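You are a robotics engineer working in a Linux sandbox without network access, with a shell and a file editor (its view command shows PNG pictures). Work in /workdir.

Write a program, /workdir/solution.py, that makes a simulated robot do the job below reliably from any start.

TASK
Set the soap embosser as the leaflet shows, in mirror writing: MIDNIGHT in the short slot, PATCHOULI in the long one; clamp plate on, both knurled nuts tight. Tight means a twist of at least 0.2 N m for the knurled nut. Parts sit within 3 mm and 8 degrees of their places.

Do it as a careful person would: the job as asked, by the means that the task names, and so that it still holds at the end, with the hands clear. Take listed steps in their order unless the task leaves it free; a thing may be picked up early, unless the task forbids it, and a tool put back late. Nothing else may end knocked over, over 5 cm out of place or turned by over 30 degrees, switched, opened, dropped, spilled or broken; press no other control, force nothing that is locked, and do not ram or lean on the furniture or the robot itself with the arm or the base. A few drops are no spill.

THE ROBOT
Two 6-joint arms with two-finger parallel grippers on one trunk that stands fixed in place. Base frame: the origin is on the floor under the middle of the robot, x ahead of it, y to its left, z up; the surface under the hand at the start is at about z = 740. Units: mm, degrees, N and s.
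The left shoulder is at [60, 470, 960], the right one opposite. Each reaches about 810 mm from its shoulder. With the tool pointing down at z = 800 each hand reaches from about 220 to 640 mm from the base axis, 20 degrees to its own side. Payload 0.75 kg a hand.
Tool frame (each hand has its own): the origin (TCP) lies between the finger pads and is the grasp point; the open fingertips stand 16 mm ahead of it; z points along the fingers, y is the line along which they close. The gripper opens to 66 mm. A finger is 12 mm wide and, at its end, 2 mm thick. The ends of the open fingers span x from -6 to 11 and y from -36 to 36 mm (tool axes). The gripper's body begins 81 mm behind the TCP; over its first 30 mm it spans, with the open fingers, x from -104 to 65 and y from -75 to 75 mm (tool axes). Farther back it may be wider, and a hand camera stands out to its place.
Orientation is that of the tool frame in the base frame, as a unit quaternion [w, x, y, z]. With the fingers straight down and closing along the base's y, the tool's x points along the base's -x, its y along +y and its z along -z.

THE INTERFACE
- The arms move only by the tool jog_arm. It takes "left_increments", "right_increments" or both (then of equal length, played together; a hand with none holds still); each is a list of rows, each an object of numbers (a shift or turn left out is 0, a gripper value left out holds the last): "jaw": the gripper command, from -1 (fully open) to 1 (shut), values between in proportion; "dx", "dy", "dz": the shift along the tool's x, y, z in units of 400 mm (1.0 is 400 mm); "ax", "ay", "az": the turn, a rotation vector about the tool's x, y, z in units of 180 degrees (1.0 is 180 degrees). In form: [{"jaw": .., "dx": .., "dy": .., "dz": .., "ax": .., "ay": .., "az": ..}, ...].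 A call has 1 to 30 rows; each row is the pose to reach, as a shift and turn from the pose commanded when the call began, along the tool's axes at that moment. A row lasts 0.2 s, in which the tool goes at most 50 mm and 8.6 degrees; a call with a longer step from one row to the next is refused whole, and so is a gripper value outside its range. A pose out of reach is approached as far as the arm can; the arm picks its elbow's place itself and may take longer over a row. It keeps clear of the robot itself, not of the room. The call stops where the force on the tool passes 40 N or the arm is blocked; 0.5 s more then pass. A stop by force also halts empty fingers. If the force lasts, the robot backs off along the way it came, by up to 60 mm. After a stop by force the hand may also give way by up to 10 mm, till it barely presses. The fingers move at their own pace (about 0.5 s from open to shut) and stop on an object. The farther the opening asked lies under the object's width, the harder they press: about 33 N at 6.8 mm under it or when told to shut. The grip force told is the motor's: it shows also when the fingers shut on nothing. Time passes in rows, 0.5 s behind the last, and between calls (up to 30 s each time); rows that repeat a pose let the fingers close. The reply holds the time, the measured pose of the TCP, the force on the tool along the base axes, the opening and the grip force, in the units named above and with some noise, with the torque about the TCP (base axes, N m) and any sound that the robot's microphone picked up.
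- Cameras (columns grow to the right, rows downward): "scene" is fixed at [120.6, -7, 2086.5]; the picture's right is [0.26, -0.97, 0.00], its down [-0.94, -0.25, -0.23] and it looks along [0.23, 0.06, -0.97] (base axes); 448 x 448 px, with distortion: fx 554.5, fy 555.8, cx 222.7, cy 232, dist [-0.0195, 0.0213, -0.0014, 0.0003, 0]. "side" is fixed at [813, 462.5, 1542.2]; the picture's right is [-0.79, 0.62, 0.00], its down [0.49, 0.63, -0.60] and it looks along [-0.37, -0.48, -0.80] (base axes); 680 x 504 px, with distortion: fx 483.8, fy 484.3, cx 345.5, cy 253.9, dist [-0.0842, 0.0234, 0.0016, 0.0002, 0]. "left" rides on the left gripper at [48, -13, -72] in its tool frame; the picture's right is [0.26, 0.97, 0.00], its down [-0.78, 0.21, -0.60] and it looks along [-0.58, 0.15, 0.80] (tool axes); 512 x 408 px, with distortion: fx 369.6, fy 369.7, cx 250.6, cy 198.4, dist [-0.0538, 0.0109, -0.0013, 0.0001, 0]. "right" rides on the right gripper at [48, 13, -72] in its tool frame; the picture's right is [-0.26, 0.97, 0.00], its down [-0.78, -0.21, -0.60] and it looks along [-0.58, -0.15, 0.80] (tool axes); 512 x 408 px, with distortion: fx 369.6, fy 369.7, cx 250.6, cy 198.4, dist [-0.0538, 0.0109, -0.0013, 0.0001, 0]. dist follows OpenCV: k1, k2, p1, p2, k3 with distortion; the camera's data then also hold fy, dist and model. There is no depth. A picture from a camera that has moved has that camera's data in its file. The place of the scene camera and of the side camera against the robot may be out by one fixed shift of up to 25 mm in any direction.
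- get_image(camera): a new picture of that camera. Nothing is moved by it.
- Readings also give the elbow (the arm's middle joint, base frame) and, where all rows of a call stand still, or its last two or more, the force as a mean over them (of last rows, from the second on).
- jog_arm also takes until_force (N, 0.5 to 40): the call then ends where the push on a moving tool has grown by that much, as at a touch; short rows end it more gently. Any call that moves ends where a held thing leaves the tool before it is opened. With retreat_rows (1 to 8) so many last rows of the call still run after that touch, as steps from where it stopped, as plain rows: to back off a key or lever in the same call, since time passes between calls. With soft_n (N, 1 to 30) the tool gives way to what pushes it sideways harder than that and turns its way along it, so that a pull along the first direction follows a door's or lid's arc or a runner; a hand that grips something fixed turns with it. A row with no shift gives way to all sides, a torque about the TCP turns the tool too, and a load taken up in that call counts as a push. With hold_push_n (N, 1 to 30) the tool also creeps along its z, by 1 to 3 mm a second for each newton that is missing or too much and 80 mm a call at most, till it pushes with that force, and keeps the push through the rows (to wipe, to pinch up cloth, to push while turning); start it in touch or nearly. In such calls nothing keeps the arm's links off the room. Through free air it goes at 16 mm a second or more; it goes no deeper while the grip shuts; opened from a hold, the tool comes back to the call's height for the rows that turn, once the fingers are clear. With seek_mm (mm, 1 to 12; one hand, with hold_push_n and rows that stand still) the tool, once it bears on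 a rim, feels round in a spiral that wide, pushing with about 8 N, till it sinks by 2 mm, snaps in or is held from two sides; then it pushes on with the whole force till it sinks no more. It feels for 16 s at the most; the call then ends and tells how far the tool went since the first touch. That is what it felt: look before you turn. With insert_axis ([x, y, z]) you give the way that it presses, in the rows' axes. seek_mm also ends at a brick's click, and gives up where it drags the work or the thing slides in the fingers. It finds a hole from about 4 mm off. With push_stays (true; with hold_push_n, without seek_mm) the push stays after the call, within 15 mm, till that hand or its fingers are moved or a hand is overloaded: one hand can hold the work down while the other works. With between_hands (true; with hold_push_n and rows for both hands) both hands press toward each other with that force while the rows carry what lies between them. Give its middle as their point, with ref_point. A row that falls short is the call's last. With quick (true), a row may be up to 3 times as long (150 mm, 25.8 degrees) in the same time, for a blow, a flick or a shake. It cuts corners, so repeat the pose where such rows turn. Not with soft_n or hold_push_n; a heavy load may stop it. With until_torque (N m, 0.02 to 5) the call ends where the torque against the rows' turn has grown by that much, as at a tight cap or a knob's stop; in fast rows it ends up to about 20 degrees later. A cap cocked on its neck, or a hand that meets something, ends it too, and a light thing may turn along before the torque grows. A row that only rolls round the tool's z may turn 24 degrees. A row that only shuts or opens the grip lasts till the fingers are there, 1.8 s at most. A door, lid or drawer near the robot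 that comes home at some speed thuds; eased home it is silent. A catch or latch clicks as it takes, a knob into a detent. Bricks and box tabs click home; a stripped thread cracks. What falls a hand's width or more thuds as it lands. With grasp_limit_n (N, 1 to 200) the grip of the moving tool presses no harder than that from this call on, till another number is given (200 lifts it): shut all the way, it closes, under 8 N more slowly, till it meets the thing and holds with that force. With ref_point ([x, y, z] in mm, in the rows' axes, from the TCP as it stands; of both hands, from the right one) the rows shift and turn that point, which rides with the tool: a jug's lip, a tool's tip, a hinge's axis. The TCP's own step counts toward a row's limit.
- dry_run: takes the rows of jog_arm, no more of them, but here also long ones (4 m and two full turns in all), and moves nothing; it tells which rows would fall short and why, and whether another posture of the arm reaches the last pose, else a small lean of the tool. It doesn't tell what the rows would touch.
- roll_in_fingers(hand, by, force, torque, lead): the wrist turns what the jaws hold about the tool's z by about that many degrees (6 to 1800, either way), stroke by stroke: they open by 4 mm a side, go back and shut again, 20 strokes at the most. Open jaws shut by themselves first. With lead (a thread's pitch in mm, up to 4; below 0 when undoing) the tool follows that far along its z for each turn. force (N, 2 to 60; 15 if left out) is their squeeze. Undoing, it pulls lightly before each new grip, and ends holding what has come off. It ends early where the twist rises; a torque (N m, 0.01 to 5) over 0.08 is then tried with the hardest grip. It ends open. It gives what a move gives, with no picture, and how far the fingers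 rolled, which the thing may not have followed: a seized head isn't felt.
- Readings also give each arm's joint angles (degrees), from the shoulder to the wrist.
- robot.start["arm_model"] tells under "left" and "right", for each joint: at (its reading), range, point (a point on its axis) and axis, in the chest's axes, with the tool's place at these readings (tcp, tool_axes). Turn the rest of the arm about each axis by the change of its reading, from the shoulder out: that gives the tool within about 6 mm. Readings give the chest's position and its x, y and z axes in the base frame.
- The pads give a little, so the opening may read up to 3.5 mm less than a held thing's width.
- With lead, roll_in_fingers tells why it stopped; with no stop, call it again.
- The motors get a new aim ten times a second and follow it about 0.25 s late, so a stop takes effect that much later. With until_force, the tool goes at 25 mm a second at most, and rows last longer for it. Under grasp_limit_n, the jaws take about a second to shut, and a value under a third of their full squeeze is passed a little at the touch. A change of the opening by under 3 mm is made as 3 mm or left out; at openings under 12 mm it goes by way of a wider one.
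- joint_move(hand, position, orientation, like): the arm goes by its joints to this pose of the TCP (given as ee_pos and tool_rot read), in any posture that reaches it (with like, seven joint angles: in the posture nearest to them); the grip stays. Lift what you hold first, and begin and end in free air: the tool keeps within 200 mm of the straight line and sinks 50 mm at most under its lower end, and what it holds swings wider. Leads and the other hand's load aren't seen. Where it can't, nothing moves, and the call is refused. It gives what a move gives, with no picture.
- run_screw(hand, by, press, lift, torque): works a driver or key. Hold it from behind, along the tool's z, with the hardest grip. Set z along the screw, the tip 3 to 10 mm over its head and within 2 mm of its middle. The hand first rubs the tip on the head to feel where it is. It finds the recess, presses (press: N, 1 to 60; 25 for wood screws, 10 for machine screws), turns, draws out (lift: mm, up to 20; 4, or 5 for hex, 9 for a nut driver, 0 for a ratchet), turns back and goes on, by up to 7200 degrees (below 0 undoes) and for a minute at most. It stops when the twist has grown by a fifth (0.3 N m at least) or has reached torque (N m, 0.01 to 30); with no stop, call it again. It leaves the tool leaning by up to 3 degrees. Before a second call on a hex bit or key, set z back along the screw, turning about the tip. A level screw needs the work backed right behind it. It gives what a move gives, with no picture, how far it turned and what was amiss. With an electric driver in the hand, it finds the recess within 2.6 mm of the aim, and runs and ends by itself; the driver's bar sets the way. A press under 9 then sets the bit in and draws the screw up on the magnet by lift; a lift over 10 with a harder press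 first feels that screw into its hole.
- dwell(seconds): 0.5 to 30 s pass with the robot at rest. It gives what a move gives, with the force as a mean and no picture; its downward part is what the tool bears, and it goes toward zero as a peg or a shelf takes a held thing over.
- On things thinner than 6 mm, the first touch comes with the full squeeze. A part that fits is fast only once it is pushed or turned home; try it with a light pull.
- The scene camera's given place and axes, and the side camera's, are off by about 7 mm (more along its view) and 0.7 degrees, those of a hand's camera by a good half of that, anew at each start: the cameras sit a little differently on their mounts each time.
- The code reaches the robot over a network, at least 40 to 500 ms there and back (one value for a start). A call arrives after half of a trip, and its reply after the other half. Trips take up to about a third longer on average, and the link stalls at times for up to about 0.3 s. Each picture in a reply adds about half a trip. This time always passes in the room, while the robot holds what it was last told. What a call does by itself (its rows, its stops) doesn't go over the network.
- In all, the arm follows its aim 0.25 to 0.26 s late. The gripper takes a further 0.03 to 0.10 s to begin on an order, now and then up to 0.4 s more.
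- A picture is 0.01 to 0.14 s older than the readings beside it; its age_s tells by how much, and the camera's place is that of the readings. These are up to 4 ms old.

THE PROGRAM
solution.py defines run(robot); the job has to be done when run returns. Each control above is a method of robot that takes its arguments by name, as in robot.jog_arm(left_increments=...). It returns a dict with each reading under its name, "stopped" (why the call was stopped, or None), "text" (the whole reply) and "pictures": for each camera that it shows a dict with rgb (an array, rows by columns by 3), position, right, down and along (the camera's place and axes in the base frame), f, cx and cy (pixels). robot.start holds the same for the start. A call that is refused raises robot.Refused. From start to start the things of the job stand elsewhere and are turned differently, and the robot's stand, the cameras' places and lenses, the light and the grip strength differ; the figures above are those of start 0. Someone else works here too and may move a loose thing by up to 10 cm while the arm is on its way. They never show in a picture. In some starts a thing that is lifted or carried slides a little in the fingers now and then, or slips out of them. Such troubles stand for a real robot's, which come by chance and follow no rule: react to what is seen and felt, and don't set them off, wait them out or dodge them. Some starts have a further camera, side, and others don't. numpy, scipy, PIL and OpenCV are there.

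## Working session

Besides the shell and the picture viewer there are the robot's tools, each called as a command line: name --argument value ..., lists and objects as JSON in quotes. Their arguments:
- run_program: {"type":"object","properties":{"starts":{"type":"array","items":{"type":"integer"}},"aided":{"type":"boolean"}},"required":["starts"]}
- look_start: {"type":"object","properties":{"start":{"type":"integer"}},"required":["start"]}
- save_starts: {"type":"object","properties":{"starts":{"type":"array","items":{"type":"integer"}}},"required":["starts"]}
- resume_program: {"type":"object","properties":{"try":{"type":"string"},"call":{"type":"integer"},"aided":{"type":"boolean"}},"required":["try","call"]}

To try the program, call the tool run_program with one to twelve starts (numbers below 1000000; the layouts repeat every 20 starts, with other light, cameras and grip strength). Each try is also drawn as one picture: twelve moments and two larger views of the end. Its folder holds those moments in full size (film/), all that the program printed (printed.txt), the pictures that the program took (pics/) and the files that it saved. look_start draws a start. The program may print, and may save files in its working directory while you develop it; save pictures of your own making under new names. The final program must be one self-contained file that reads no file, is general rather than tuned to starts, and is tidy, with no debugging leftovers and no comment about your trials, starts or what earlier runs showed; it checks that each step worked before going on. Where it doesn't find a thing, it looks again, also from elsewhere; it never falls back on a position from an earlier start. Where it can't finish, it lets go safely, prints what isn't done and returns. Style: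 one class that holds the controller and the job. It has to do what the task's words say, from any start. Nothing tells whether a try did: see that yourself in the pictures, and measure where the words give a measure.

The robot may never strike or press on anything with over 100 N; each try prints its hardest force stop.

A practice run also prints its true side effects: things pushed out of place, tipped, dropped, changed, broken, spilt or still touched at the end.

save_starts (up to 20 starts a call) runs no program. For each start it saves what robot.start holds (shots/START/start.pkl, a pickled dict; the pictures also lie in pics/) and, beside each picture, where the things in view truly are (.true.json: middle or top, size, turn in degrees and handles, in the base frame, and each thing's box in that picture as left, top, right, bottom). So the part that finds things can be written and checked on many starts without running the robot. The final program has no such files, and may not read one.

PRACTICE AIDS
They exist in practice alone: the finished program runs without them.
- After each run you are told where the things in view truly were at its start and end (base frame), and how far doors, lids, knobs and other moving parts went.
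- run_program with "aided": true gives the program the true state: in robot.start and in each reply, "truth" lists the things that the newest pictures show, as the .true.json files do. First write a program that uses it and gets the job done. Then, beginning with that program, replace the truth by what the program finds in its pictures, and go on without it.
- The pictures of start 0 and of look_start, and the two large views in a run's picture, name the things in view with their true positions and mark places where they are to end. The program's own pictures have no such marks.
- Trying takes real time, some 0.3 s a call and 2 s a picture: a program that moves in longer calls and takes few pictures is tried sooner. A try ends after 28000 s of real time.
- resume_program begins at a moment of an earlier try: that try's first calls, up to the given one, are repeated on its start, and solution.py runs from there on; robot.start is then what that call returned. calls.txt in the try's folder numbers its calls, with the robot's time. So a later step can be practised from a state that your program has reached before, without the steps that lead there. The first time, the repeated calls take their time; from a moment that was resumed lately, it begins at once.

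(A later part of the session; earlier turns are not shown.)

```bash
cd /workdir; sed -n 860,1340p dev/emb.py
```

```text
        """Fits both arms' calibration and the poses of board, frame and plate to the matched edges."""
        arms, things = list(self.arms.values()), [self.board, self.frame, self.plate]
        guesses = [thing.pose for thing in things]
        doubt = np.r_[np.tile(self.CALIBRATION_DOUBT, 2), 30, 30, 3, np.tile([4, 4, 2], 3)]

        def errors(x):
            for arm, values in zip(arms, x[:34].reshape(2, -1)):
                arm.calibration = values
            together, *own = [shift(dx, dy) @ turn_z(yaw) for dx, dy, yaw in x[34:].reshape(4, 3)]
            for thing, guess, move in zip(things, guesses, own):
                thing.pose = guesses[0] @ together @ invert(guesses[0]) @ guess @ move
            parts = [x / doubt]
            for view in views:
                view.camera = self.tool(view.arm, view.joints) @ self.mount(view.arm)
                for thing, match in view.matches:
                    miss = ((project(view, place(thing.pose, match.points)) - match.pixels) * match.normals).sum(1)
                    parts.append(0.5 * miss / (1 + miss * miss) ** 0.25)
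            return np.concatenate(parts)

        start = np.r_[arms[0].calibration, arms[1].calibration, np.zeros(12)]
        errors(least_squares(errors, start, x_scale=doubt, ftol=1e-3, max_nfev=15).x)

    def calibrate(self):
        """Looks the board over with both hands and learns from that how the arms truly stand."""
        views = []
        middle = (self.frame.pose[:3, 3] + self.plate.pose[:3, 3]) / 2
        for arm in self.arms.values():
            self.use(arm)
            for swing, tilt in ((0, -15), (60, -20), (105, -5), (30, 10), (-45, -25), (-75, 0)):
                pose = self.high_viewpoint(arm, middle, swing, tilt)
                self.travel(arm, pose)
                views.append(self.look(arm))
                self.register(views[-1])
                self.adjust(views)
            views += self.scan(arm, views)
            self.park(arm)
        things = [self.board, self.frame, self.plate]
        self.board.pose = fit(BOARD, self.board.pose, views, [8, 8, 0.01, 0.01, 0.01, 2], (20, 14, 10, 6),
                              things[1:]).pose
        for radius in (5, 3, 2):
            for view in views:
                masks = [visible(view, place(thing.pose, thing.shape.points), things) for thing in things]
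                view.matches = [(thing, match_edges(view, thing.shape, thing.pose, radius, seen))
                                for thing, seen in zip(things, masks) if seen.any()]
            self.adjust(views)
        self.battens = Record(shape=BATTENS, pose=self.plate.pose)
        return views

    def scan(self, arm, earlier):
        """Takes views of the hand's half of the work until every place has been seen a few times."""
        cells = place(self.board.pose, grid(range(-170, 171, 34), arm.side * np.arange(-20, 301, 32), [10]))
        targets = place(self.board.pose, grid((-130, -45, 45, 130), arm.side * np.array([30, 110, 190, 260])))
        for point in self.lost:
            if arm.side * (point[1] - self.board.pose[1, 3]) > 0:
                cells = np.vstack([cells, point + grid(range(-105, 106, 35), range(-105, 106, 35))])
                targets = np.vstack([targets, point + grid((-60, 0, 60), (-60, 0, 60))])
        sample_view = self.look(arm)

        def sees(view):
            return visible(view, cells, []) & (np.linalg.norm(cells - view.camera[:3, 3], axis=1) < 350)

        options = []
        for i, target in enumerate(targets):
            for swing in (-60 + i % 3 * 20, 40 + i % 4 * 20):
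                pose = self.high_viewpoint(arm, target, swing, -25)
                if pose is not None:
                    sample_view.camera = pose @ self.mount(arm)
                    options.append((pose, sees(sample_view)))
        counts, poses = np.sum([np.zeros(len(cells))] + [sees(view) for view in earlier], 0), []
        while options and len(poses) < 12 + 3 * len(self.lost) and (counts < 3).mean() > 0.02:
            options.sort(key=lambda option: (option[1] * 0.3 ** counts).sum())
            pose, seen = options.pop()
            poses.append(pose)
            counts += seen
        views = []
        while poses:
            here = self.joints(arm)
            poses.sort(key=lambda pose: -abs(self.solve(arm, pose) - here).max())
            self.travel(arm, poses.pop())
            views.append(self.look(arm))
        return views

    def map_clutter(self, views):
        """Heights to keep above: a bank around the work, and coloured things as far as the views allow them."""
        steps = np.arange(300) * self.MAP_CELL - self.MAP_MARGIN
        cells = grid(steps, steps, [TABLE_Z])
        local = place(invert(self.board.pose), cells)
        outside = (abs(local[:, :2]) - BOARD.face[2, :2]).max(1)
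        heights = (np.clip(2 * (outside - 55), 0, 80) + np.clip(3 * (outside - 140), 0, 150)) * (local[:, 0] > -150)
        around, levels = (outside > 10) & (outside < 170) & (local[:, 0] > -150), np.arange(6, 160, 8)
        voxels = cells[around, None] + grid([0], [0], levels)
        coloured, clear = np.zeros(voxels.shape[:2]), np.zeros(voxels.shape[:2])
        for view in views:
            mask = cv2.morphologyEx(np.uint8((view.red < -0.1) | (view.red > 0.35)), cv2.MORPH_CLOSE, np.ones((25, 25)))
            pixels = project(view, voxels)
            coloured += sample(view.free * mask, pixels) > 0.5
            clear += sample(view.free * (1 - mask), pixels) > 0.5
        solid = np.cumprod((coloured > 0) & (clear < 0.15 * coloured + 0.5) | (coloured + clear == 0), axis=1)
        heights[around] = np.maximum(heights[around], (solid * levels).max(1) * (coloured[:, 0] > 0))
        self.clutter = heights.reshape(len(steps), -1).astype(np.float32)

    def floor(self, points):
        """The height of the table, board, frame or plate at these points."""
        heights = np.full(np.shape(points)[:-1], TABLE_Z)
        for thing in (self.board, self.frame, self.plate):
            over = (abs(place(invert(thing.pose), points)[..., :2]) < thing.shape.face[2, :2]).all(-1)
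            heights = np.where(over, np.maximum(heights, thing.pose[2, 3]), heights)
        x, y, _ = np.moveaxis(place(invert(self.frame.pose), points), -1, 0)
        sunk = (abs(abs(x) - SLOT_X) < 5) & (abs(y) < SLOT_HALF[1] - 5) & (not self.plate_on)
        return heights - SLOT_DEPTH * sunk

    def views_of(self, point, views, most=5):
        """The views that show most around a point, from directions as different as can be."""
        around = point + grid((-9, 9), (-9, 9), (-6, 12))
        rated = []
        for view in views:
            ray = view.camera[:3, 3] - point
            share = visible(view, around, [self.frame, self.plate]).mean()
            if share > 0.55 and np.linalg.norm(ray) < 450:
                rated.append([share ** 2 / np.linalg.norm(ray) ** 2, ray / np.linalg.norm(ray), view])
        chosen = []
        while rated and len(chosen) < most:
            rated.sort(key=lambda entry: entry[0])
            _, ray, view = rated.pop()
            chosen.append(view)
            for entry in rated:
                entry[0] *= min(1, 0.2 + 2 * np.linalg.norm(entry[1] - ray))
        return chosen

    def find_at(self, shape, point, views, others, reach=12):
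        """The best pose of a block or nut that rests somewhere near a point."""
        views = self.views_of(point, views)
        others = [thing for thing in without(others, self.board, self.battens) if distance(point, thing) < 40]
        poses = [resting(shape, attitude, *point[:2], floor) for attitude in shape.attitudes
                 for floor in np.unique(self.floor(point + grid((-7, 7), (-7, 7))))]
        steps = np.arange(-reach, reach + 0.1, 1.5)
        guesses = search_edges(shape, poses, grid(steps, steps), views[:4], others, 4)
        fits = [judge(fit(shape, guess, views, [2, 2, 1, 3, 3, 6], (3, 2, 2), others), views) for guess in guesses]
        return max(fits, key=lambda found: found.merit)

    def spots(self, views):
        """Places where something stands out from the board or the table."""
        local = grid(np.arange(-280, 301, 2), np.arange(-430, 411, 2)).reshape(291, -1, 3)
        points = place(self.board.pose, local)
        points[..., 2] = self.floor(points) + 8
        likely = (abs(local[..., :2] - [10, -10]) <= [190, 320]).all(-1)
        for point in self.lost:
            likely |= np.linalg.norm(points - point, axis=-1) < 130
        total, count = np.zeros(points.shape[:2] + (2,)), np.full(points.shape[:2], 0.5)
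        for view in views:
            light = np.log(cv2.GaussianBlur(view.image[..., 2], (0, 0), 1.5) + 8)
            bright = cv2.morphologyEx(light, cv2.MORPH_TOPHAT, np.ones((41, 41), np.uint8))
            beige = (view.yellow - 0.85 * view.red).clip(0, 0.15) + 0.3 * bright.clip(0, 0.4)
            cues = np.dstack([beige * (view.red > -0.06), view.yellow > 0.5]).astype(np.float32)
            pixels = project(view, points)
            seen = sample(view.free, pixels) * (np.linalg.norm(points - view.camera[:3, 3], axis=-1) < 420)
            total += sample(cues, pixels) * seen[..., None]
            count += seen
        beige, brass = np.moveaxis(total / count[..., None], -1, 0)
        found = []
        for shape, cue, size, least in ((NUT, brass, 4, 0.1), (BLOCK, beige, 2.2, 0.01)):
            peaks = cv2.GaussianBlur(cue, (0, 0), size) - cv2.GaussianBlur(cue, (0, 0), 3 * size)
            where = (peaks == ndimage.maximum_filter(peaks, 7)) & (peaks > least) & likely
            found += [(shape, point) for point in points[where]]
        return found

    def viewpoint(self, target, wish, arms, span=165):
        """An arm and a clear pose from which its camera sees a target, as nearly from a wished side as can be."""
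        options = []
        for arm in arms:
            here = self.joints(arm)
            for yaw, tilt, _ in grid(range(0, 360, 15), range(-40, 31, 10)):
                pose = pointing(yaw, tilt)
                camera = pose @ self.mount(arm)
                pose[:3, 3] = target - camera[:3, 3] - span * camera[:3, 2]
                q = self.solve(arm, pose)
                if leeway(q) > 3:
                    effort = abs(q - here).max() / 15 if arm is self.busy else 15
                    options.append([angle(-camera[:3, 2], wish) + effort, arm, pose])
        for _, arm, pose in sorted(options, key=lambda option: option[0]):
            if self.crowding(place(pose, hand_points(FULL_OPENING)), self.obstacles(), 12) < 2:
                return arm, pose
        return None, None

    def use(self, arm):
        """Makes room for an arm by parking the other."""
        if self.busy and self.busy is not arm:
            self.park(self.busy)
        self.busy = arm

    def close_views(self, target, wishes):
        views = []
        for wish in wishes:
            arm, pose = self.viewpoint(target, wish, self.arms.values())
            if arm:
                self.use(arm)
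                self.travel(arm, pose, opening=FULL_OPENING)
                views.append(self.look(arm))
        return views

    def inspect(self, thing, views):
        """Finds a doubtful thing anew with the help of closer views."""
        point = thing.pose[:3, 3]
        wishes = [(0.3, 0.3, 1), (-0.3, -0.3, 1)]
        if thing.shape is BLOCK and not upright(thing):
            wishes[0] = thing.pose[:3, 2] + [0, 0, 0.8]
        return self.find_at(thing.shape, point, views + self.close_views(point, wishes),
                            without(self.obstacles(), thing))

    def survey(self, views):
        """Finds all loose blocks and nuts: those known before, the others, then those that touch others."""
        before, self.loose = self.loose, []
        for thing in before:
            seeing = self.views_of(thing.pose[:3, 3], views)
            found = judge(fit(thing.shape, thing.pose, seeing, [2, 2, 1, 3, 3, 6], (4, 3, 2),
                              [self.frame, self.plate] + self.fitted() + without(before, thing)), seeing)
            if found.merit > 0.55 and self.has_room(found):
                self.loose.append(found)
        for thing in self.fitted() + self.loose:
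            self.explain(thing, views)
        for second_round in (False, True):
            finds = []
            for shape, point in self.spots(views):
                seeing = self.views_of(point, views)
                near = any(distance(point, thing) < 25 for thing in self.loose)
                probes = [Record(shape=shape, pose=shift(*point + offset)) for offset in grid((-6, 0, 6), (-6, 0, 6))]
                if near == second_round and seeing and max(tint(probe, seeing) for probe in probes) > 0.3:
                    finds.append(self.find_at(shape, point, views, self.obstacles()))
            for found in sorted(finds, key=lambda found: -found.merit):
                if found.merit < 0.27 or not self.has_room(found):
                    continue
                if any(apart(found.pose, thing.pose) < 45 for thing in self.loose):
                    found = self.find_at(found.shape, found.pose[:3, 3], views, self.obstacles(), 6)
                if 0.27 < found.merit < 0.5 or len(self.views_of(found.pose[:3, 3], views)) < 2:
                    found = self.inspect(found, views)
                if found.merit > 0.42 and self.has_room(found):
                    self.loose.append(found)
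                    self.explain(found, views)

    @staticmethod
    def explain(thing, views):
        for view in views:
            blank_out(view, [place(thing.pose, body) for body in thing.shape.bodies], 0)

    def has_room(self, thing):
        core = place(thing.pose, thing.shape.core)
        return all(distance(core, other).min() > 2 for other in without(self.obstacles(), self.board, thing))

    def refind(self, thing, view, reach=6):
        """A thing as one near view shows it, about where it is believed to be."""
        others = [other for other in without(self.obstacles(), thing, self.board) if apart(other.pose, thing.pose) < 170]
        poses, steps = [swivelled(thing.pose, yaw) for yaw in thing.shape.turns], np.arange(-reach, reach + 0.1, 0.5)
        guesses = search_edges(thing.shape, poses, grid(steps, steps), [view], others, 2)
        return max((judge(fit(thing.shape, guess, [view], [1.5, 1.5, 0.6, 1, 1, 5], (4, 3, 2), others), [view])
                    for guess in guesses), key=lambda found: found.score)

    def move_frame(self, pose):
        """Notes a new pose of the frame and of all that sits on it."""
        move = pose @ invert(self.frame.pose)
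        for thing in self.fitted() + [self.plate] * self.plate_on:
            thing.pose = move @ thing.pose
        self.frame.pose = pose

    def relocate(self, thing, views, heights, freedom):
        """Board, frame or plate as the views show it: where it was, or else where its colours lead."""
        others = without([self.frame, self.plate], thing) + self.fitted()
        guesses = [thing.pose] + [search_face(views, thing.shape, level(thing.pose, height), 130, range(-44, 45, 2))
                                  for height in heights]
        doubt = [6, 6, 2 * freedom, freedom, freedom, 3]
        return max((fit(thing.shape, level(guess, guess[2, 3] if freedom > 1 else heights[0]), views, doubt,
                        (14, 10, 7, 5, 3, 2), others) for guess in guesses), key=lambda found: found.score).pose

    def look_again(self):
        """Looks all over the work once more and finds everything anew."""
        views = []
        for arm in self.arms.values():
            self.use(arm)
            views += self.scan(arm, views)
        board = self.relocate(self.board, views, [BOARD_Z], 0.01)
        self.battens.pose, self.board.pose = board @ invert(self.board.pose) @ self.battens.pose, board
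        if self.plate_on:
            plate = self.relocate(self.plate, views, [BOARD_Z + FRAME_HEIGHT + PLATE_THICKNESS], 0.01)
            self.move_frame(plate @ shift(z=-PLATE_THICKNESS))
        else:
            self.plate.pose = self.relocate(self.plate, views, BOARD_Z + np.array([6, 18, 34]), 5)
            self.move_frame(self.relocate(self.frame, views, [BOARD_Z + FRAME_HEIGHT], 0.01))
            for row, blocks in self.rows.items():
                for index, block in enumerate(blocks):
                    if not self.sits_right(row, index, self.views_of(block.pose[:3, 3] + [0, 0, 12], views)):
                        self.loose += blocks[index:]
                        del blocks[index:]
        self.survey(views)

    # Planning how to take a thing.

    def effort(self, arm, thing, pose, grip):
        """How awkward it is to take or to leave a thing at a pose with a grip."""
        tool = pose @ invert(grip)
        q = self.solve(arm, tool)
        if leeway(q) < 2 or tool[2, 2] > -0.6:
            return np.inf
        if min(leeway(self.solve(arm, above)) for above in (backed_off(tool, 38), shift(z=45) @ tool)) < 0:
            return np.inf
        narrow = hand_points(min(width_along(thing.shape, grip[1]) + 8, FULL_OPENING))
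        points = [place(backed_off(tool, way), hand)
                  for way, hand in ((0, narrow), (14, narrow), (38, hand_points(FULL_OPENING)))]
        failures = sum(np.linalg.norm(untwist(invert(tool) @ other)) < 20 for other in self.mishaps)
        return (self.crowding(np.vstack(points), without(self.obstacles(), thing)) + max(0, 14 - leeway(q)) / 3.5
                + 4 * (1 + tool[2, 2]) + 5 * failures)

    def grasps(self, thing, pose, patience, wanted, skews=(0,)):
        """The ways to take a thing that lies at a pose, the easiest first. The fingers square up a small skew."""
        found = []
        for closing in thing.shape.closings:
            for tilt in self.TILTS if abs(pose[2, :3] @ closing) < 0.3 else ():
                grip = grip_on(thing.shape, pose, closing, tilt)
                for arm, skew in product(self.arms.values(), skews):
                    cost = wanted(arm, grip) + 2 * abs(closing[2]) + abs(skew) / 4
                    if cost < patience:
                        cost += self.effort(arm, thing, swivelled(pose, skew), grip)
                    if cost < patience:
                        found.append(Record(cost=cost, arm=arm, grip=grip, tilt=tilt, skew=skew, stop=None))
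        return sorted(found, key=lambda grasp: grasp.cost)

    def free_spots(self, thing):
        """Places on the board to set something down for a new grip, with their costs, the best first."""
        local = grid(range(-96, 97, 8), range(-248, 249, 8), [8])
        points = place(self.board.pose, local)
        room = np.min([distance(points, other) for other in without(self.obstacles(), thing, self.board)], 0)
        costs = (45 - room.clip(0, 45)) / 12 + np.hypot(points[:, 0] - 340, points[:, 1] - 40) / 70
        spots = []
        for i in np.argsort(costs):
            if room[i] > 21 and all(np.linalg.norm(points[i] - point) > 36 for _, point in spots):
                spots.append((costs[i], points[i]))
        return spots[:14]

    def plan(self, thing, wanted, stop_counts=(0, 1, 2)):
        """The first move of the shortest way that ends with a wanted grip on a thing.

        At the last stop the thing stands upright, at an earlier one it lies as it does now.
        What is upside down is only laid on its side."""
        spots, attitudes = self.free_spots(thing), {1: np.eye(4), 2: np.eye(4)}
        if thing.pose[2, 2] < -0.7:
            wanted, stop_counts, attitudes = lambda arm, grip: 0, [1], {1: turn_y(90)}
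        elif thing.pose[2, 2] < 0.7:
            attitudes[2][:3, :3] = thing.pose[:3, :3]

        def best_grasp(pose, stops):
            key = (pose.round(2).tobytes(), stops)
            if key not in known and stops:
                grasps = self.grasps(thing, pose, patience,
                                     lambda arm, grip: 0 if attitudes[stops][2, :3] @ grip[2, :3] < -0.6 else np.inf,
                                     (0, -20, 20) if pose is thing.pose and patience > 10 else (0,))
                known[key] = None
                for grasp in grasps[:24]:
                    cost, grasp.stop = best_stop(grasp.arm, grasp.grip, stops)
                    grasp.cost += cost
                    if grasp.cost < (known[key].cost if known[key] else np.inf):
                        known[key] = grasp
            elif key not in known:
                known[key] = [*self.grasps(thing, pose, patience, wanted), None][0]
            return known[key]

        def best_stop(arm, grip, stops):
            key = (arm.name, grip[:3, :3].round(2).tobytes(), stops)
            if key not in known:
                known[key] = np.inf, None
                for penalty, (x, y, _) in spots:
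                    for yaw in range(0, 360, 20) if penalty + 5 * stops < known[key][0] else ():
                        stop = resting(thing.shape, turn_z(yaw) @ attitudes[stops], x, y, BOARD_Z)
                        rest = leeway(self.solve(arm, stop @ invert(grip))) > 4 and best_grasp(stop, stops - 1)
                        if rest and penalty + rest.cost < known[key][0]:
                            effort = self.effort(arm, thing, stop, grip)
                            if effort < min(patience, known[key][0] - penalty - rest.cost):
                                known[key] = penalty + rest.cost + effort, stop
            return known[key]

        for patience in (8, 20, 60):
            known = {}
            for count in stop_counts:
                if best_grasp(thing.pose, count):
                    return best_grasp(thing.pose, count)
        raise Trouble("no way to take it was found")

    # Taking and leaving things.

    def set_jaws(self, arm, opening, **options):
        self.play(arm, [arm.command] * 2, opening, **options)

    def confirm(self, thing, view):
        """Takes over a thing's pose from a near view, and its letter too if that is clear."""
        found = self.refind(thing, view)
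        self.note("confirm", found.score, found.count, reading(found), untwist(invert(thing.pose) @ found.pose))
        if found.score < 0.4:
            self.lost.append(thing.pose[:3, 3])
            raise Trouble("it is not where it should be")
        thing.pose = found.pose
        if reading(found):
            thing.letters = found.letters

    def approach(self, thing, grasp):
        self.use(grasp.arm)
        self.attempt = swivelled(thing.pose, grasp.skew) @ invert(grasp.grip)
        self.travel(grasp.arm, backed_off(self.attempt, 38), opening=FULL_OPENING)
        self.confirm(thing, self.look(grasp.arm))

    def pick(self, thing, grasp):
        arm = grasp.arm
        thing.pose = swivelled(thing.pose, grasp.skew)
        grip = grip_on(thing.shape, thing.pose, grasp.grip[1, :3], grasp.tilt)
        tool, tip = thing.pose @ invert(grip), shift(*TIP)
        self.slide(arm, backed_off(tool, 20), opening=width_along(thing.shape, grip[1]) + 8 + abs(grasp.skew) / 3)
        self.settle(arm, backed_off(tool, 20), [1.5, 1, 2, 2, 2, 2], tip, 2)
        self.slide(arm, tool)
        self.settle(arm, tool, [1.2, 1, 1.2, 2, 2, 2], tip, 2)
        self.note("at", untwist(invert(tool) @ self.tool(arm)))
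        self.set_jaws(arm, 0)
        arm.held, arm.source, arm.grip = thing, thing.pose, invert(self.tool(arm)) @ thing.pose
        arm.grip = shift(arm.grip[0, 3] - grip[0, 3], 0, arm.grip[2, 3] - grip[2, 3]) @ grip
        self.slide(arm, shift(z=45) @ tool, pace=15)
        self.check_grip(arm)
        self.attempt = None

    def check_grip(self, arm):
        """Looks how the held thing lies in the fingers; gives the view."""
        thing, view = arm.held, self.look(arm)
        if abs(self.opening(arm) - width_along(thing.shape, arm.grip[1]) + 1.5) > 3.5:
            raise Trouble("it is not in the fingers as it should be")
        tool, steps = self.tool(arm, view.joints), np.arange(-7, 7.1, 0.4)
        found = fit(thing.shape, tool @ arm.grip, [view], [1, 0.4, 1, 0.5, 2, 0.5], (7, 5, 3, 2), axes=tool)
        self.note("grip", self.opening(arm), found.score, found.count, untwist(invert(tool) @ found.pose @ invert(arm.grip) @ shift(*TIP)) - [*TIP, 0, 0, 0])
        if found.score < 0.6:
            offsets = grid(steps, [0], steps) @ tool[:3, :3].T
            guess, = search_edges(thing.shape, [tool @ arm.grip], offsets, [view], [], 1)
            slid = fit(thing.shape, guess, [view], [1, 0.4, 1, 0.5, 2, 0.5], (4, 3, 2), axes=tool)
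            self.note("slid", slid.score, untwist(invert(tool) @ slid.pose @ invert(arm.grip) @ shift(*TIP)) - [*TIP, 0, 0, 0])
            if slid.score > found.score + 0.15:
                found = slid
        if found.score > 0.3:
            arm.grip = invert(tool) @ found.pose
        thing.pose = tool @ arm.grip
        return view

    def release(self, arm):
        """Lets go where the hand is, draws back and looks."""
        thing, tool = arm.held, self.tool(arm)
        thing.pose, arm.held = tool @ arm.grip, None
        self.set_jaws(arm, self.opening(arm) + 8)
        self.slide(arm, backed_off(tool, 38))
        self.set_jaws(arm, FULL_OPENING)
        return self.look(arm)

    def put_down(self, arm, pose):
        thing = arm.held
        self.travel(arm, shift(z=35) @ pose @ invert(arm.grip))
        self.check_grip(arm)
        tool = pose @ invert(arm.grip)
        self.slide(arm, shift(z=4) @ tool)
        self.settle(arm, shift(z=4) @ tool, [2, 2, 1, 2, 2, 4], arm.grip, 2)
        self.slide(arm, shift(z=-0.5) @ tool, pace=4, free=False)
        view = self.release(arm)
        thing.pose = shift(*thing.pose[:2, 3] - pose[:2, 3]) @ pose
        self.confirm(thing, view)

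    def free_hand(self, arm):
        """Puts back what a hand holds, lets go of what it grips and draws it out of the work."""
        if not arm.in_step:
            self.resync(arm)
        if arm.held and self.opening(arm) > 4:
            tool = shift(z=1) @ arm.source @ invert(arm.grip)
            self.travel(arm, shift(z=35) @ tool)
            self.slide(arm, tool, free=False)
            self.release(arm)
        elif arm.held:
            self.lost += [point * [1, 1, 0] + [0, 0, BOARD_Z] for point in (arm.source[:3, 3], self.tool(arm)[:3, 3])]
        arm.held = None
        if self.tool(arm)[2, 3] < 815:
            self.set_jaws(arm, self.opening(arm) + 10)
            self.slide(arm, backed_off(self.tool(arm), 40))
        self.set_jaws(arm, FULL_OPENING)
        self.park(arm)
```

```bash
cd /workdir; sed -n 1340,1824p dev/emb.py
```

```text
        self.park(arm)

    def clear(self, base):
        """Sets aside whatever lies loose on the frame or on the plate."""
        for thing in sorted(self.loose, key=lambda thing: -thing.pose[1, 3]):
            if (abs(place(invert(base.pose), thing.pose[:3, 3])[:2]) < base.shape.face[2, :2]).all():
                grasp = self.plan(thing, lambda arm, grip: 0, (1, 2))
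                self.approach(thing, grasp)
                self.pick(thing, grasp)
                self.put_down(grasp.arm, grasp.stop)

    # Setting the letters.

    def in_slot(self, row, y, height=0.0):
        """The pose of a block in a slot, or so far above its floor."""
        return self.frame.pose @ shift(row * SLOT_X, y, BLOCK_HEIGHT / 2 - SLOT_DEPTH + height) @ turn_z(-90)

    def along_slot(self, thing):
        return place(invert(self.frame.pose), thing.pose[:3, 3])[1]

    def slot_places(self, arm, row, grip):
        """Where along its slot the next block comes down and where it ends, as far in as the arm reaches."""
        end, count = SLOT_HALF[row] - 1, len(self.rows[row])
        last = self.along_slot(self.rows[row][-1]) if count else -end - BLOCK_WIDTH / 2
        final = BLOCK_WIDTH * (count + 0.5) - end
        while final < end and leeway(self.solve(arm, self.in_slot(row, final) @ invert(grip))) < 3.5:
            final += 1
        return max(final, last + BLOCK_WIDTH + 3.5), final

    def setting_cost(self, row, thing, flips):
        """What it costs to set a block from a grip: by the left hand, which leans over the slot's free end."""
        left, costs = self.arms["left"], {}
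        for tilt in (12, 20, 28, 34):
            grip = grip_on(BLOCK, np.eye(4), np.array([0, 1, 0]), tilt)
            start, final = self.slot_places(left, row, grip)
            behind = final - BLOCK_WIDTH * (len(self.rows[row]) + 0.5) + SLOT_HALF[row] - 1
            effort = self.effort(left, thing, self.in_slot(row, start, 3), grip)
            costs[tilt] = (min(effort, 6) + abs(tilt - 25) / 10 + behind / 5, grip)
        least = min(cost for cost, _ in costs.values())

        def wanted(arm, grip):
            matches = [cost for flip in flips if arm is left for cost, setting in costs.values()
                       if abs((grip @ turn_z(flip) - setting)[:3, :3]).max() < 0.05]
            return min(matches, default=np.inf) - least

        return wanted

    def sight_frame(self, view):
        """Follows the frame, which may slide, in a near view; that also makes up for the arm's own errors."""
        others = [other for other in without(self.obstacles(), self.frame, self.board)
                  if apart(other.pose, self.frame.pose) < 170]
        guess = level(self.frame.pose, BOARD_Z + FRAME_HEIGHT)
        found = fit(FRAME, guess, [view], (2, 1.5, 0.8, 0.2, 0.3, 1), (8, 5, 3, 2), others)
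        if found.score < 0.75:
            found = max(found, self.refind(self.frame, view, 12), key=lambda found: found.score)
        self.note("frame", found.score, found.count, untwist(invert(self.frame.pose) @ found.pose), found.spread)
        if found.score < 0.5:
            raise Trouble("the frame is not where it was")
        self.move_frame(found.pose)

    def sits_right(self, row, index, views):
        """Whether the views show a block of a row down in its slot with the right letter, the right way up."""
        block, letter = self.rows[row][index], WORDS[row][index]
        others, rated = without(self.obstacles(), block, self.board), []
        for along in (-2, 0, 2, 4, 6):
            guess = self.in_slot(row, self.along_slot(block) + along)
            found = judge(fit(BLOCK, guess, views, [1.5, 0.8, 0.5, 1.5, 1.5, 2], (4, 3, 2), others), views)
            if found.letters is not None:
                rated.append((found.score + 2 * found.letters.max(), found))
        if not rated:
            return False
        found = max(rated, key=lambda entry: entry[0])[1]
        seat = self.in_slot(row, self.along_slot(found))
        miss, match = untwist(invert(seat) @ found.pose), found.letters[LETTERS.index(letter), 0]
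        self.note("sits", letter, found.score, found.count, match, found.letters.max(), self.along_slot(found) - self.along_slot(block), miss)
        if match < max(0.6, found.letters.max() - 0.08) or (abs(miss) > [1, 2.2, 2.5, 5, 5, 7]).any():
            return False
        block.pose = seat
        return True

    def insert(self, arm, row):
        """Lowers the held block into a slot and pushes the row together; tells whether it then sits right."""
        thing = arm.held
        start, final = self.slot_places(arm, row, arm.grip)
        self.travel(arm, self.in_slot(row, start, 34) @ invert(arm.grip))
        self.sight_frame(self.check_grip(arm))
        down = min(start, SLOT_HALF[row] - 1.6 - BLOCK_WIDTH / 2)
        sole = arm.grip @ shift(z=-BLOCK_HEIGHT / 2)

        def tool(y, height, aside=0.0):
            return self.in_slot(row, y, height) @ shift(y=aside) @ invert(arm.grip)

        def where():
            return untwist(invert(self.in_slot(row, 0, -BLOCK_HEIGHT / 2)) @ self.tool(arm) @ sole)

        def move(y, height, aside, **options):
            x, v, z = where()[:3]
            way = self.in_slot(row, 0)[:3, :3] @ [-y - x, 0 if aside is None else aside - v, height - z]
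            self.slide(arm, shift(*way) @ self.tool(arm), pace=3, **options)

        self.slide(arm, tool(start, 30))
        self.settle(arm, tool(start, 30), [1.2, 1.2, 4, 2, 2, 1.5], sole, 2)
        for aside in (0, 0, 1, -1, 2, -2):
            self.slide(arm, tool(start, 9.5, aside))
            self.note("near", where())
            self.settle(arm, tool(start, 9.5, aside), [1, 0.45, 1.2, 1.5, 1.5, 1.2], sole)
            self.note("over", start, final, where())
            if down < start - 1:
                move(down, 9, aside, free=False)
                self.note("beside", where())
            move(down, 0.5, None, free=False)
            self.note("down", where())
            if where()[2] < 3.5:
                break
            self.slide(arm, tool(start, 16))
        else:
            raise Trouble("it did not go into its slot")
        if -where()[0] > final - 0.3:
            move(final - 1, 0.5, 0, free=False)
        self.note("pushed", where())
        self.loose = without(self.loose, thing)
        self.rows[row].append(thing)
        view = self.release(arm)
        for behind, block in enumerate(self.rows[row][::-1]):
            block.pose = self.in_slot(row, final - behind * BLOCK_WIDTH)
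        self.sight_frame(view)
        index = len(self.rows[row]) - 1
        if self.sits_right(row, index, [view]) or self.sits_right(
                row, index, self.close_views(thing.pose[:3, 3], [(-0.5, 0.3, 1), (0.2, 0.4, 1)])):
            return True
        self.loose.append(self.rows[row].pop())
        return False

    def next_block(self, letter):
        """The handiest block with this letter, or else one whose letter has not been seen yet."""
        blocks = [thing for thing in self.loose if thing.shape is BLOCK]
        for thing in blocks:
            if not reading(thing) and upright(thing) and letter not in map(reading, blocks):
                vars(thing).update(vars(self.inspect(thing, [])))
        choices = [thing for thing in blocks if reading(thing) == letter]
        choices = choices or [thing for thing in blocks if not reading(thing) and not upright(thing)]
        if not choices:
            raise Trouble("no block with that letter was found")
        return max(choices, key=lambda thing: upright(thing) + thing.merit / 10)

    def set_letter(self, row):
        """Brings a row's next block into its slot, standing it up or turning it on the way if need be."""
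        letter = WORDS[row][len(self.rows[row])]
        for _ in range(20):
            self.clear(self.frame)
            thing = self.next_block(letter)
            known = reading(thing)
            flips = [180 * thing.letters[LETTERS.index(letter)].argmax()] if known and known not in "HINO" else [0, 180]
            grasp = self.plan(thing, self.setting_cost(row, thing, flips), (0, 1, 2) if known else (1, 2))
            self.note("plan", letter, known, upright(thing), grasp.arm.name, grasp.tilt, grasp.cost, grasp.stop is not None)
            self.approach(thing, grasp)
            if reading(thing) != known:
                continue
            if grasp.stop is not None:
                self.pick(thing, grasp)
                self.put_down(grasp.arm, grasp.stop)
                continue
            if grasp.grip[1, 1] < 0:
                thing.pose, thing.letters = thing.pose @ turn_z(180), thing.letters[:, ::-1]
                grasp.grip = grasp.grip @ turn_z(180)
            self.pick(thing, grasp)
            if self.insert(grasp.arm, row):
                return
            source = grasp.arm.source
            self.use(grasp.arm)
            self.travel(grasp.arm, backed_off(thing.pose @ invert(grasp.grip), 38), opening=FULL_OPENING)
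            self.pick(thing, grasp)
            self.put_down(grasp.arm, source)
        raise Trouble("it took too many moves")

    # The plate.

    def on_frame(self, height=0.0):
        """The pose of the plate on the frame, or so far above its seat."""
        return self.frame.pose @ shift(z=PLATE_THICKNESS + height)

    def lower_plate(self, arm):
        """Lowers the held plate over the letters; tells whether they have come through its windows."""
        def tool(height, aside=(0, 0)):
            return self.on_frame(height) @ shift(*aside) @ invert(arm.grip)

        def where():
            return untwist(invert(self.on_frame()) @ self.tool(arm) @ arm.grip)

        self.slide(arm, tool(38, (-75, 0)), pace=15)
        self.sight_frame(self.check_grip(arm))
        lowest = -place(invert(arm.grip), hand_points(PLATE_WIDTH))[:, 2].min() - PLATE_THICKNESS
        self.slide(arm, tool(38))
        for aside in ((0, 0), (0, 0), (1.2, 0), (-1.2, 0), (0, 1.5), (0, -1.5)):
            self.slide(arm, tool(26, aside))
            self.settle(arm, tool(25, aside), [0.45, 0.6, 1.5, 0.6, 1, 0.3], arm.grip, 8)
            self.note("over", aside, where())
            self.look(arm)
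            for height in (14, lowest + 0.5):
                self.slide(arm, shift(z=max(height - where()[2], -12)) @ self.tool(arm), pace=3, free=False)
                self.note("down", height, where(), self.readings[arm.name + "_contact_force"])
                self.look(arm)
                if where()[2] > 17:
                    break
            else:
                return True
            self.slide(arm, tool(33))
            self.check_grip(arm)
        return False

    def lay_plate(self):
        plate = self.plate

        def wanted(arm, grip):
            if leeway(self.solve(arm, self.on_frame(38) @ invert(grip))) < 4:
                return np.inf
            return self.effort(arm, plate, self.on_frame(8), grip) + 8 * abs(grip[0, 2] + 0.35)

        self.clear(self.frame)
        self.clear(plate)
        for _ in range(3):
            grasp = self.plan(plate, wanted, [0])
            self.note("plate", grasp.arm.name, grasp.tilt, grasp.cost)
            self.approach(plate, grasp)
            self.pick(plate, grasp)
            if not self.lower_plate(grasp.arm):
                break
            view, held = self.release(grasp.arm), plate.pose
            found = max((fit(PLATE, guess, [view], [2, 2, 4, 2, 2, 1], (10, 7, 5, 3, 2), self.fitted())
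                         for guess in (self.on_frame(), held)), key=lambda found: found.score)
            plate.pose = found.pose
            self.note("laid", found.score, found.count, untwist(invert(self.on_frame()) @ found.pose), found.spread)
            if found.score < 0.5:
                break
            if place(invert(self.on_frame()) @ found.pose, grid([0], (-STUD_Y, STUD_Y)))[:, 2].max() < 3:
                self.move_frame(found.pose @ shift(z=-PLATE_THICKNESS))
                self.plate_on = True
                return
        raise Trouble("the plate did not go down over the letters")

    # The nuts. Each hand works the stud on its own side.

    def on_stud(self, arm, height):
        """The pose of a nut on a hand's stud, so far above its seat."""
        return self.on_frame(height + NUT_HEIGHT - NUT_HEAD / 2) @ shift(y=arm.side * STUD_Y)

    def turning_way(self, arm):
        """The grip on a nut and the span of yaw that give the longest strokes, clear of the other hand."""
        points, ways = hand_points(NUT.width + 12), []
        for tilt in (0, -12, 12, -20, 20, -28, 28, -34, 34):
            grip, runs, last = grip_on(NUT, np.eye(4), np.array([0, 1, 0]), tilt), [[]], None
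            for yaw in np.arange(360, -361, -7.5):
                tool = self.on_stud(arm, 5) @ turn_z(yaw) @ invert(grip)
                q = self.solve(arm, tool)
                good = (min(leeway(q), leeway(self.solve(arm, shift(z=25) @ tool))) > 6
                        and (arm.side * place(invert(self.frame.pose) @ tool, points)[:, 1]).min() > 12)
                if not good or last is not None and abs(q - last).max() > 40:
                    runs.append([])
                runs[-1] += [yaw] * bool(good)
                last = q
            run = max(runs, key=len)
            run = run[max(0, len(run) - 21) // 2:][:21]
            if len(run) > 2:
                ways.append(Record(grip=grip, first=run[0], last=run[-1], merit=len(run) - abs(tilt) / 4))
        if not ways:
            raise Trouble("the stud is out of reach")
        return max(ways, key=lambda way: way.merit)

    def fetch_nut(self, arm, way):
        """Takes a nut as it is to be turned, laying it flat or passing it over on the way if need be."""
        def wanted(hand, grip):
            return 0 if hand is arm and angle(grip[:3, 2], way.grip[:3, 2]) < 4 else np.inf

        nuts = [thing for thing in self.loose if thing.shape is NUT]
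        if not nuts:
            raise Trouble("no nut was found")
        nut = max(nuts, key=lambda thing: arm.side * thing.pose[1, 3])
        for _ in range(5):
            grasp = self.plan(nut, wanted, (0, 1, 2) if nut.pose[2, 2] > 0.997 else (1, 2))
            self.note("plan", grasp.arm.name, grasp.tilt, grasp.cost, grasp.stop is not None, nut.pose[2, 2])
            self.approach(nut, grasp)
            self.pick(nut, grasp)
            if grasp.stop is None:
                return nut
            self.put_down(grasp.arm, grasp.stop)
        raise Trouble("it took too many moves")

    def start_nut(self, arm):
        """Puts a nut on a hand's stud and gives it its first turn."""
        self.clear(self.plate)
        way, top = self.turning_way(arm), STUD_HEIGHT - PLATE_THICKNESS
        self.note("way", arm.name, way.first, way.last, way.grip[0, 2])
        nut = self.fetch_nut(arm, way)

        def grip():
            return shift(*arm.grip[:3, 3] - way.grip[:3, 3]) @ way.grip

        def tool(height, aside=(0, 0)):
            return self.on_stud(arm, height) @ shift(*aside) @ turn_z(way.first) @ invert(grip())

        def where():
            return (invert(self.on_stud(arm, 0)) @ self.tool(arm) @ grip())[:3, 3]

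        self.travel(arm, tool(top + 25))
        found = self.refind(self.plate, self.check_grip(arm), 9)
        self.note("plate", found.score, found.count, untwist(invert(self.plate.pose) @ found.pose), found.spread)
        if found.score < 0.5:
            raise Trouble("the plate is not where it was")
        self.move_frame(found.pose @ shift(z=-PLATE_THICKNESS))
        for aside in ((0, 0), (0, 0), (1.3, 0), (-1.3, 0), (0, 1.3), (0, -1.3)):
            self.slide(arm, tool(top + 3.5, aside))
            self.settle(arm, tool(top + 3, aside), [0.5, 0.5, 1.2, 1.5, 1.5, 3], grip())
            self.note("over", where())
            self.slide(arm, shift(z=top - 6 - where()[2]) @ self.tool(arm), pace=3, free=False)
            self.note("down", where(), self.readings[arm.name + "_contact_force"])
            if where()[2] < top - 2:
                break
            self.slide(arm, tool(top + 9))
        else:
            raise Trouble("the nut did not go onto its stud")
        self.loose = without(self.loose, nut)
        arm.nut = Record(shape=NUT, pose=self.on_stud(arm, where()[2]), seat=self.on_stud(arm, 0)[:3, 3],
                         way=way, drags=[], twist=0.0)
        self.swing(arm, way.last, (0, 0, -2))
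        arm.held = None
        self.set_jaws(arm, NUT.width + 12)
        self.swing(arm, way.first)
        for _ in range(2):
            self.stroke(arm)
        self.slide(arm, backed_off(self.tool(arm), 30))

    def around_nut(self, arm, yaw):
        return arm.nut.pose @ turn_z(yaw) @ invert(arm.nut.way.grip)

    def sight_nut(self, arm):
        """Looks where the nut under a hand stands by now."""
        nut, view, steps = arm.nut, self.look(arm), np.arange(-16, 16.1, 0.4)
        guess, = search_edges(NUT, [nut.pose], grid(steps, steps), [view], [], 1)
        found = max((fit(NUT, pose, [view], [1.5, 1.5, 1.5, 0.5, 0.5, 0.01], (6, 4, 3, 2))
                     for pose in (guess, nut.pose)), key=lambda found: found.score)
        self.note("nut", arm.name, found.score, found.pose[:3, 3] - nut.seat)
        if found.score < 0.4:
            raise Trouble("the nut is not on its stud")
        nut.pose = shift(*found.pose[:3, 3] - nut.pose[:3, 3]) @ nut.pose

    def reach_nut(self, arm, yaw):
        """Brings the open hand round its nut."""
        if apart(self.tool(arm), self.around_nut(arm, yaw)) < 12:
            self.set_jaws(arm, NUT.width + 12)
            self.swing(arm, yaw)
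        else:
            self.travel(arm, backed_off(self.around_nut(arm, yaw), 30), opening=NUT.width + 14)
            self.sight_nut(arm)
            self.slide(arm, self.around_nut(arm, yaw))

    def grip_nut(self, arm, yaw):
        self.reach_nut(arm, yaw)
        self.sight_nut(arm)
        self.settle(arm, self.around_nut(arm, yaw), [1.3, 1.5, 1.5, 1.5, 1.5, 6], arm.nut.way.grip, 3)
        self.set_jaws(arm, 0)
        if abs(self.opening(arm) - NUT.width + 1) > 2.5:
            raise Trouble("the fingers missed the nut")

    def swing(self, arm, yaw, drift=(0, 0, 0), pace=19.5, **options):
        """Turns a hand to a yaw about the axis on which it holds its nut; tells whether it got there."""
        if not arm.in_step:
            self.resync(arm)
        grip = arm.nut.way.grip
        axis = self.tool(arm) @ grip
        turn = (yaw - heading((invert(arm.nut.pose) @ axis)[:, 0]) + 180) % 360 - 180
        poses = [shift(*share * np.array(drift)) @ axis @ turn_z(share * turn) @ invert(grip)
                 for share in np.linspace(0, 1, 2 + int(abs(turn) / 7.7))[1:]]
        return abs(turn) < 1 or self.drive(arm, [self.solve(arm, pose) for pose in poses], pace, False, **options)

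    def twist_felt(self, arm):
        return self.readings[arm.name + "_wrist_torque"][2]

    def stroke(self, arm):
        """Turns the nut on by one stroke, drawing a frame that has crept back; tells whether it ran freely."""
        nut = arm.nut
        self.grip_nut(arm, nut.way.first)
        crept = (nut.pose[:3, 3] - nut.seat) * [1, 1, 0]
        free = self.swing(arm, nut.way.last, (crept.clip(-3, 3) - crept).clip(-2, 2), until_torque=0.14)
        self.note("stroke", free, self.opening(arm), 100 * self.twist_felt(arm), self.readings["stopped"])
        nut.drags += [self.twist_felt(arm)] * free
        self.set_jaws(arm, NUT.width + 12)
        return free

    def tighten(self, arm):
        """Turns the nut in small steps until it holds or rolls in the pads; gives the twist that it has borne."""
        nut, twists = arm.nut, [0, 0]
        first = min(nut.way.first, (nut.way.first + nut.way.last) / 2 + 30)
        self.grip_nut(arm, first)
        for yaw in np.arange(first - 4, max(first - 61, nut.way.last - 5), -4):
            self.swing(arm, yaw, pace=8)
            twists.append(self.twist_felt(arm) - min(0.1, np.median(nut.drags or [0.1])))
            if sum(twists[-2:]) / 2 > 1.4 * TIGHT or self.opening(arm) < NUT.width - 1.6:
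                break
        self.note("tighten", self.opening(arm), 100 * np.median(nut.drags or [0.1]), 100 * np.array(twists[2:]))
        self.set_jaws(arm, NUT.width + 12)
        return np.convolve(twists, [0.5, 0.5]).max()

    def screw_down(self, arm, helper):
        """Runs a nut down and tightens it, while the other hand steadies the frame by the other nut."""
        nut, way, twists = arm.nut, helper.nut.way, []
        self.grip_nut(helper, (way.first + way.last) / 2)
        for _ in range(int(15 * 360 / (nut.way.first - nut.way.last))):
            if nut.twist < 0.15 and self.stroke(arm):
                continue
            nut.twist = self.tighten(arm)
            twists += [nut.twist] * int(nut.twist >= 0.15)
            if nut.twist > 1.4 * TIGHT or len(twists) == 4:
                break
        for hand in (arm, helper):
            self.set_jaws(hand, NUT.width + 12)
        if max(twists, default=0) < TIGHT:
            raise Trouble("the nut did not get tight")
        if nut.pose[2, 3] > nut.seat[2] + 3.5:
            raise Trouble("the nut has jammed above the plate")
        self.rounds += 1

    # The job.

    def note(self, *words):
        pass

    def check(self, *words):
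        pass

    def start(self):
        for arm in self.arms.values():
            self.park(arm)
        self.find_layout()
        views = self.calibrate()
        self.map_clutter(views)
        self.survey(views)

    def next_step(self):
        """What is to be done next, in words and as a method with its arguments; None once all is done."""
        left, right = self.arms["left"], self.arms["right"]
        for row, word in WORDS.items():
            if len(self.rows[row]) < len(word):
                return f"letter {len(self.rows[row]) + 1} of {word}", self.set_letter, row
        if not self.plate_on:
            return "the clamp plate", self.lay_plate
        for arm in (right, left):
            if not arm.nut:
                return f"putting on the {arm.name} nut", self.start_nut, arm
        if self.rounds < 3:
            arm, helper = (left, right) if self.rounds % 2 else (right, left)
            return f"tightening the {arm.name} nut", self.screw_down, arm, helper
        return None

    def recover(self):
        """Frees the hands after a mishap and looks at everything anew."""
        self.mishaps += [self.attempt] * (self.attempt is not None)
        self.attempt = None
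        for arm in self.arms.values():
            self.free_hand(arm)
        self.look_again()
        self.note("found", *[reading(thing) or ("nut" if thing.shape is NUT else "?") for thing in self.loose])
        if len(self.loose) + len(self.fitted()) >= PARTS:
            self.lost = []

    def work(self):
        """Goes through the steps; one that goes wrong is tried again a few times."""
        failures, shaken = Counter(), False
        while self.next_step():
            name = self.next_step()[0]
            try:
                if shaken:
                    self.recover()
                name, step, *arguments = self.next_step()
                self.check(name)
                step(*arguments)
                shaken = False
            except (Trouble, self.robot.Refused) as trouble:
                print(f"Trouble with {name}: {trouble}.")
                self.note("TROUBLE", trouble)
                self.check("trouble")
                failures[name], shaken = failures[name] + 1, True
                if failures[name] > 5:
                    break
        for arm in self.arms.values():
            self.free_hand(arm)
```

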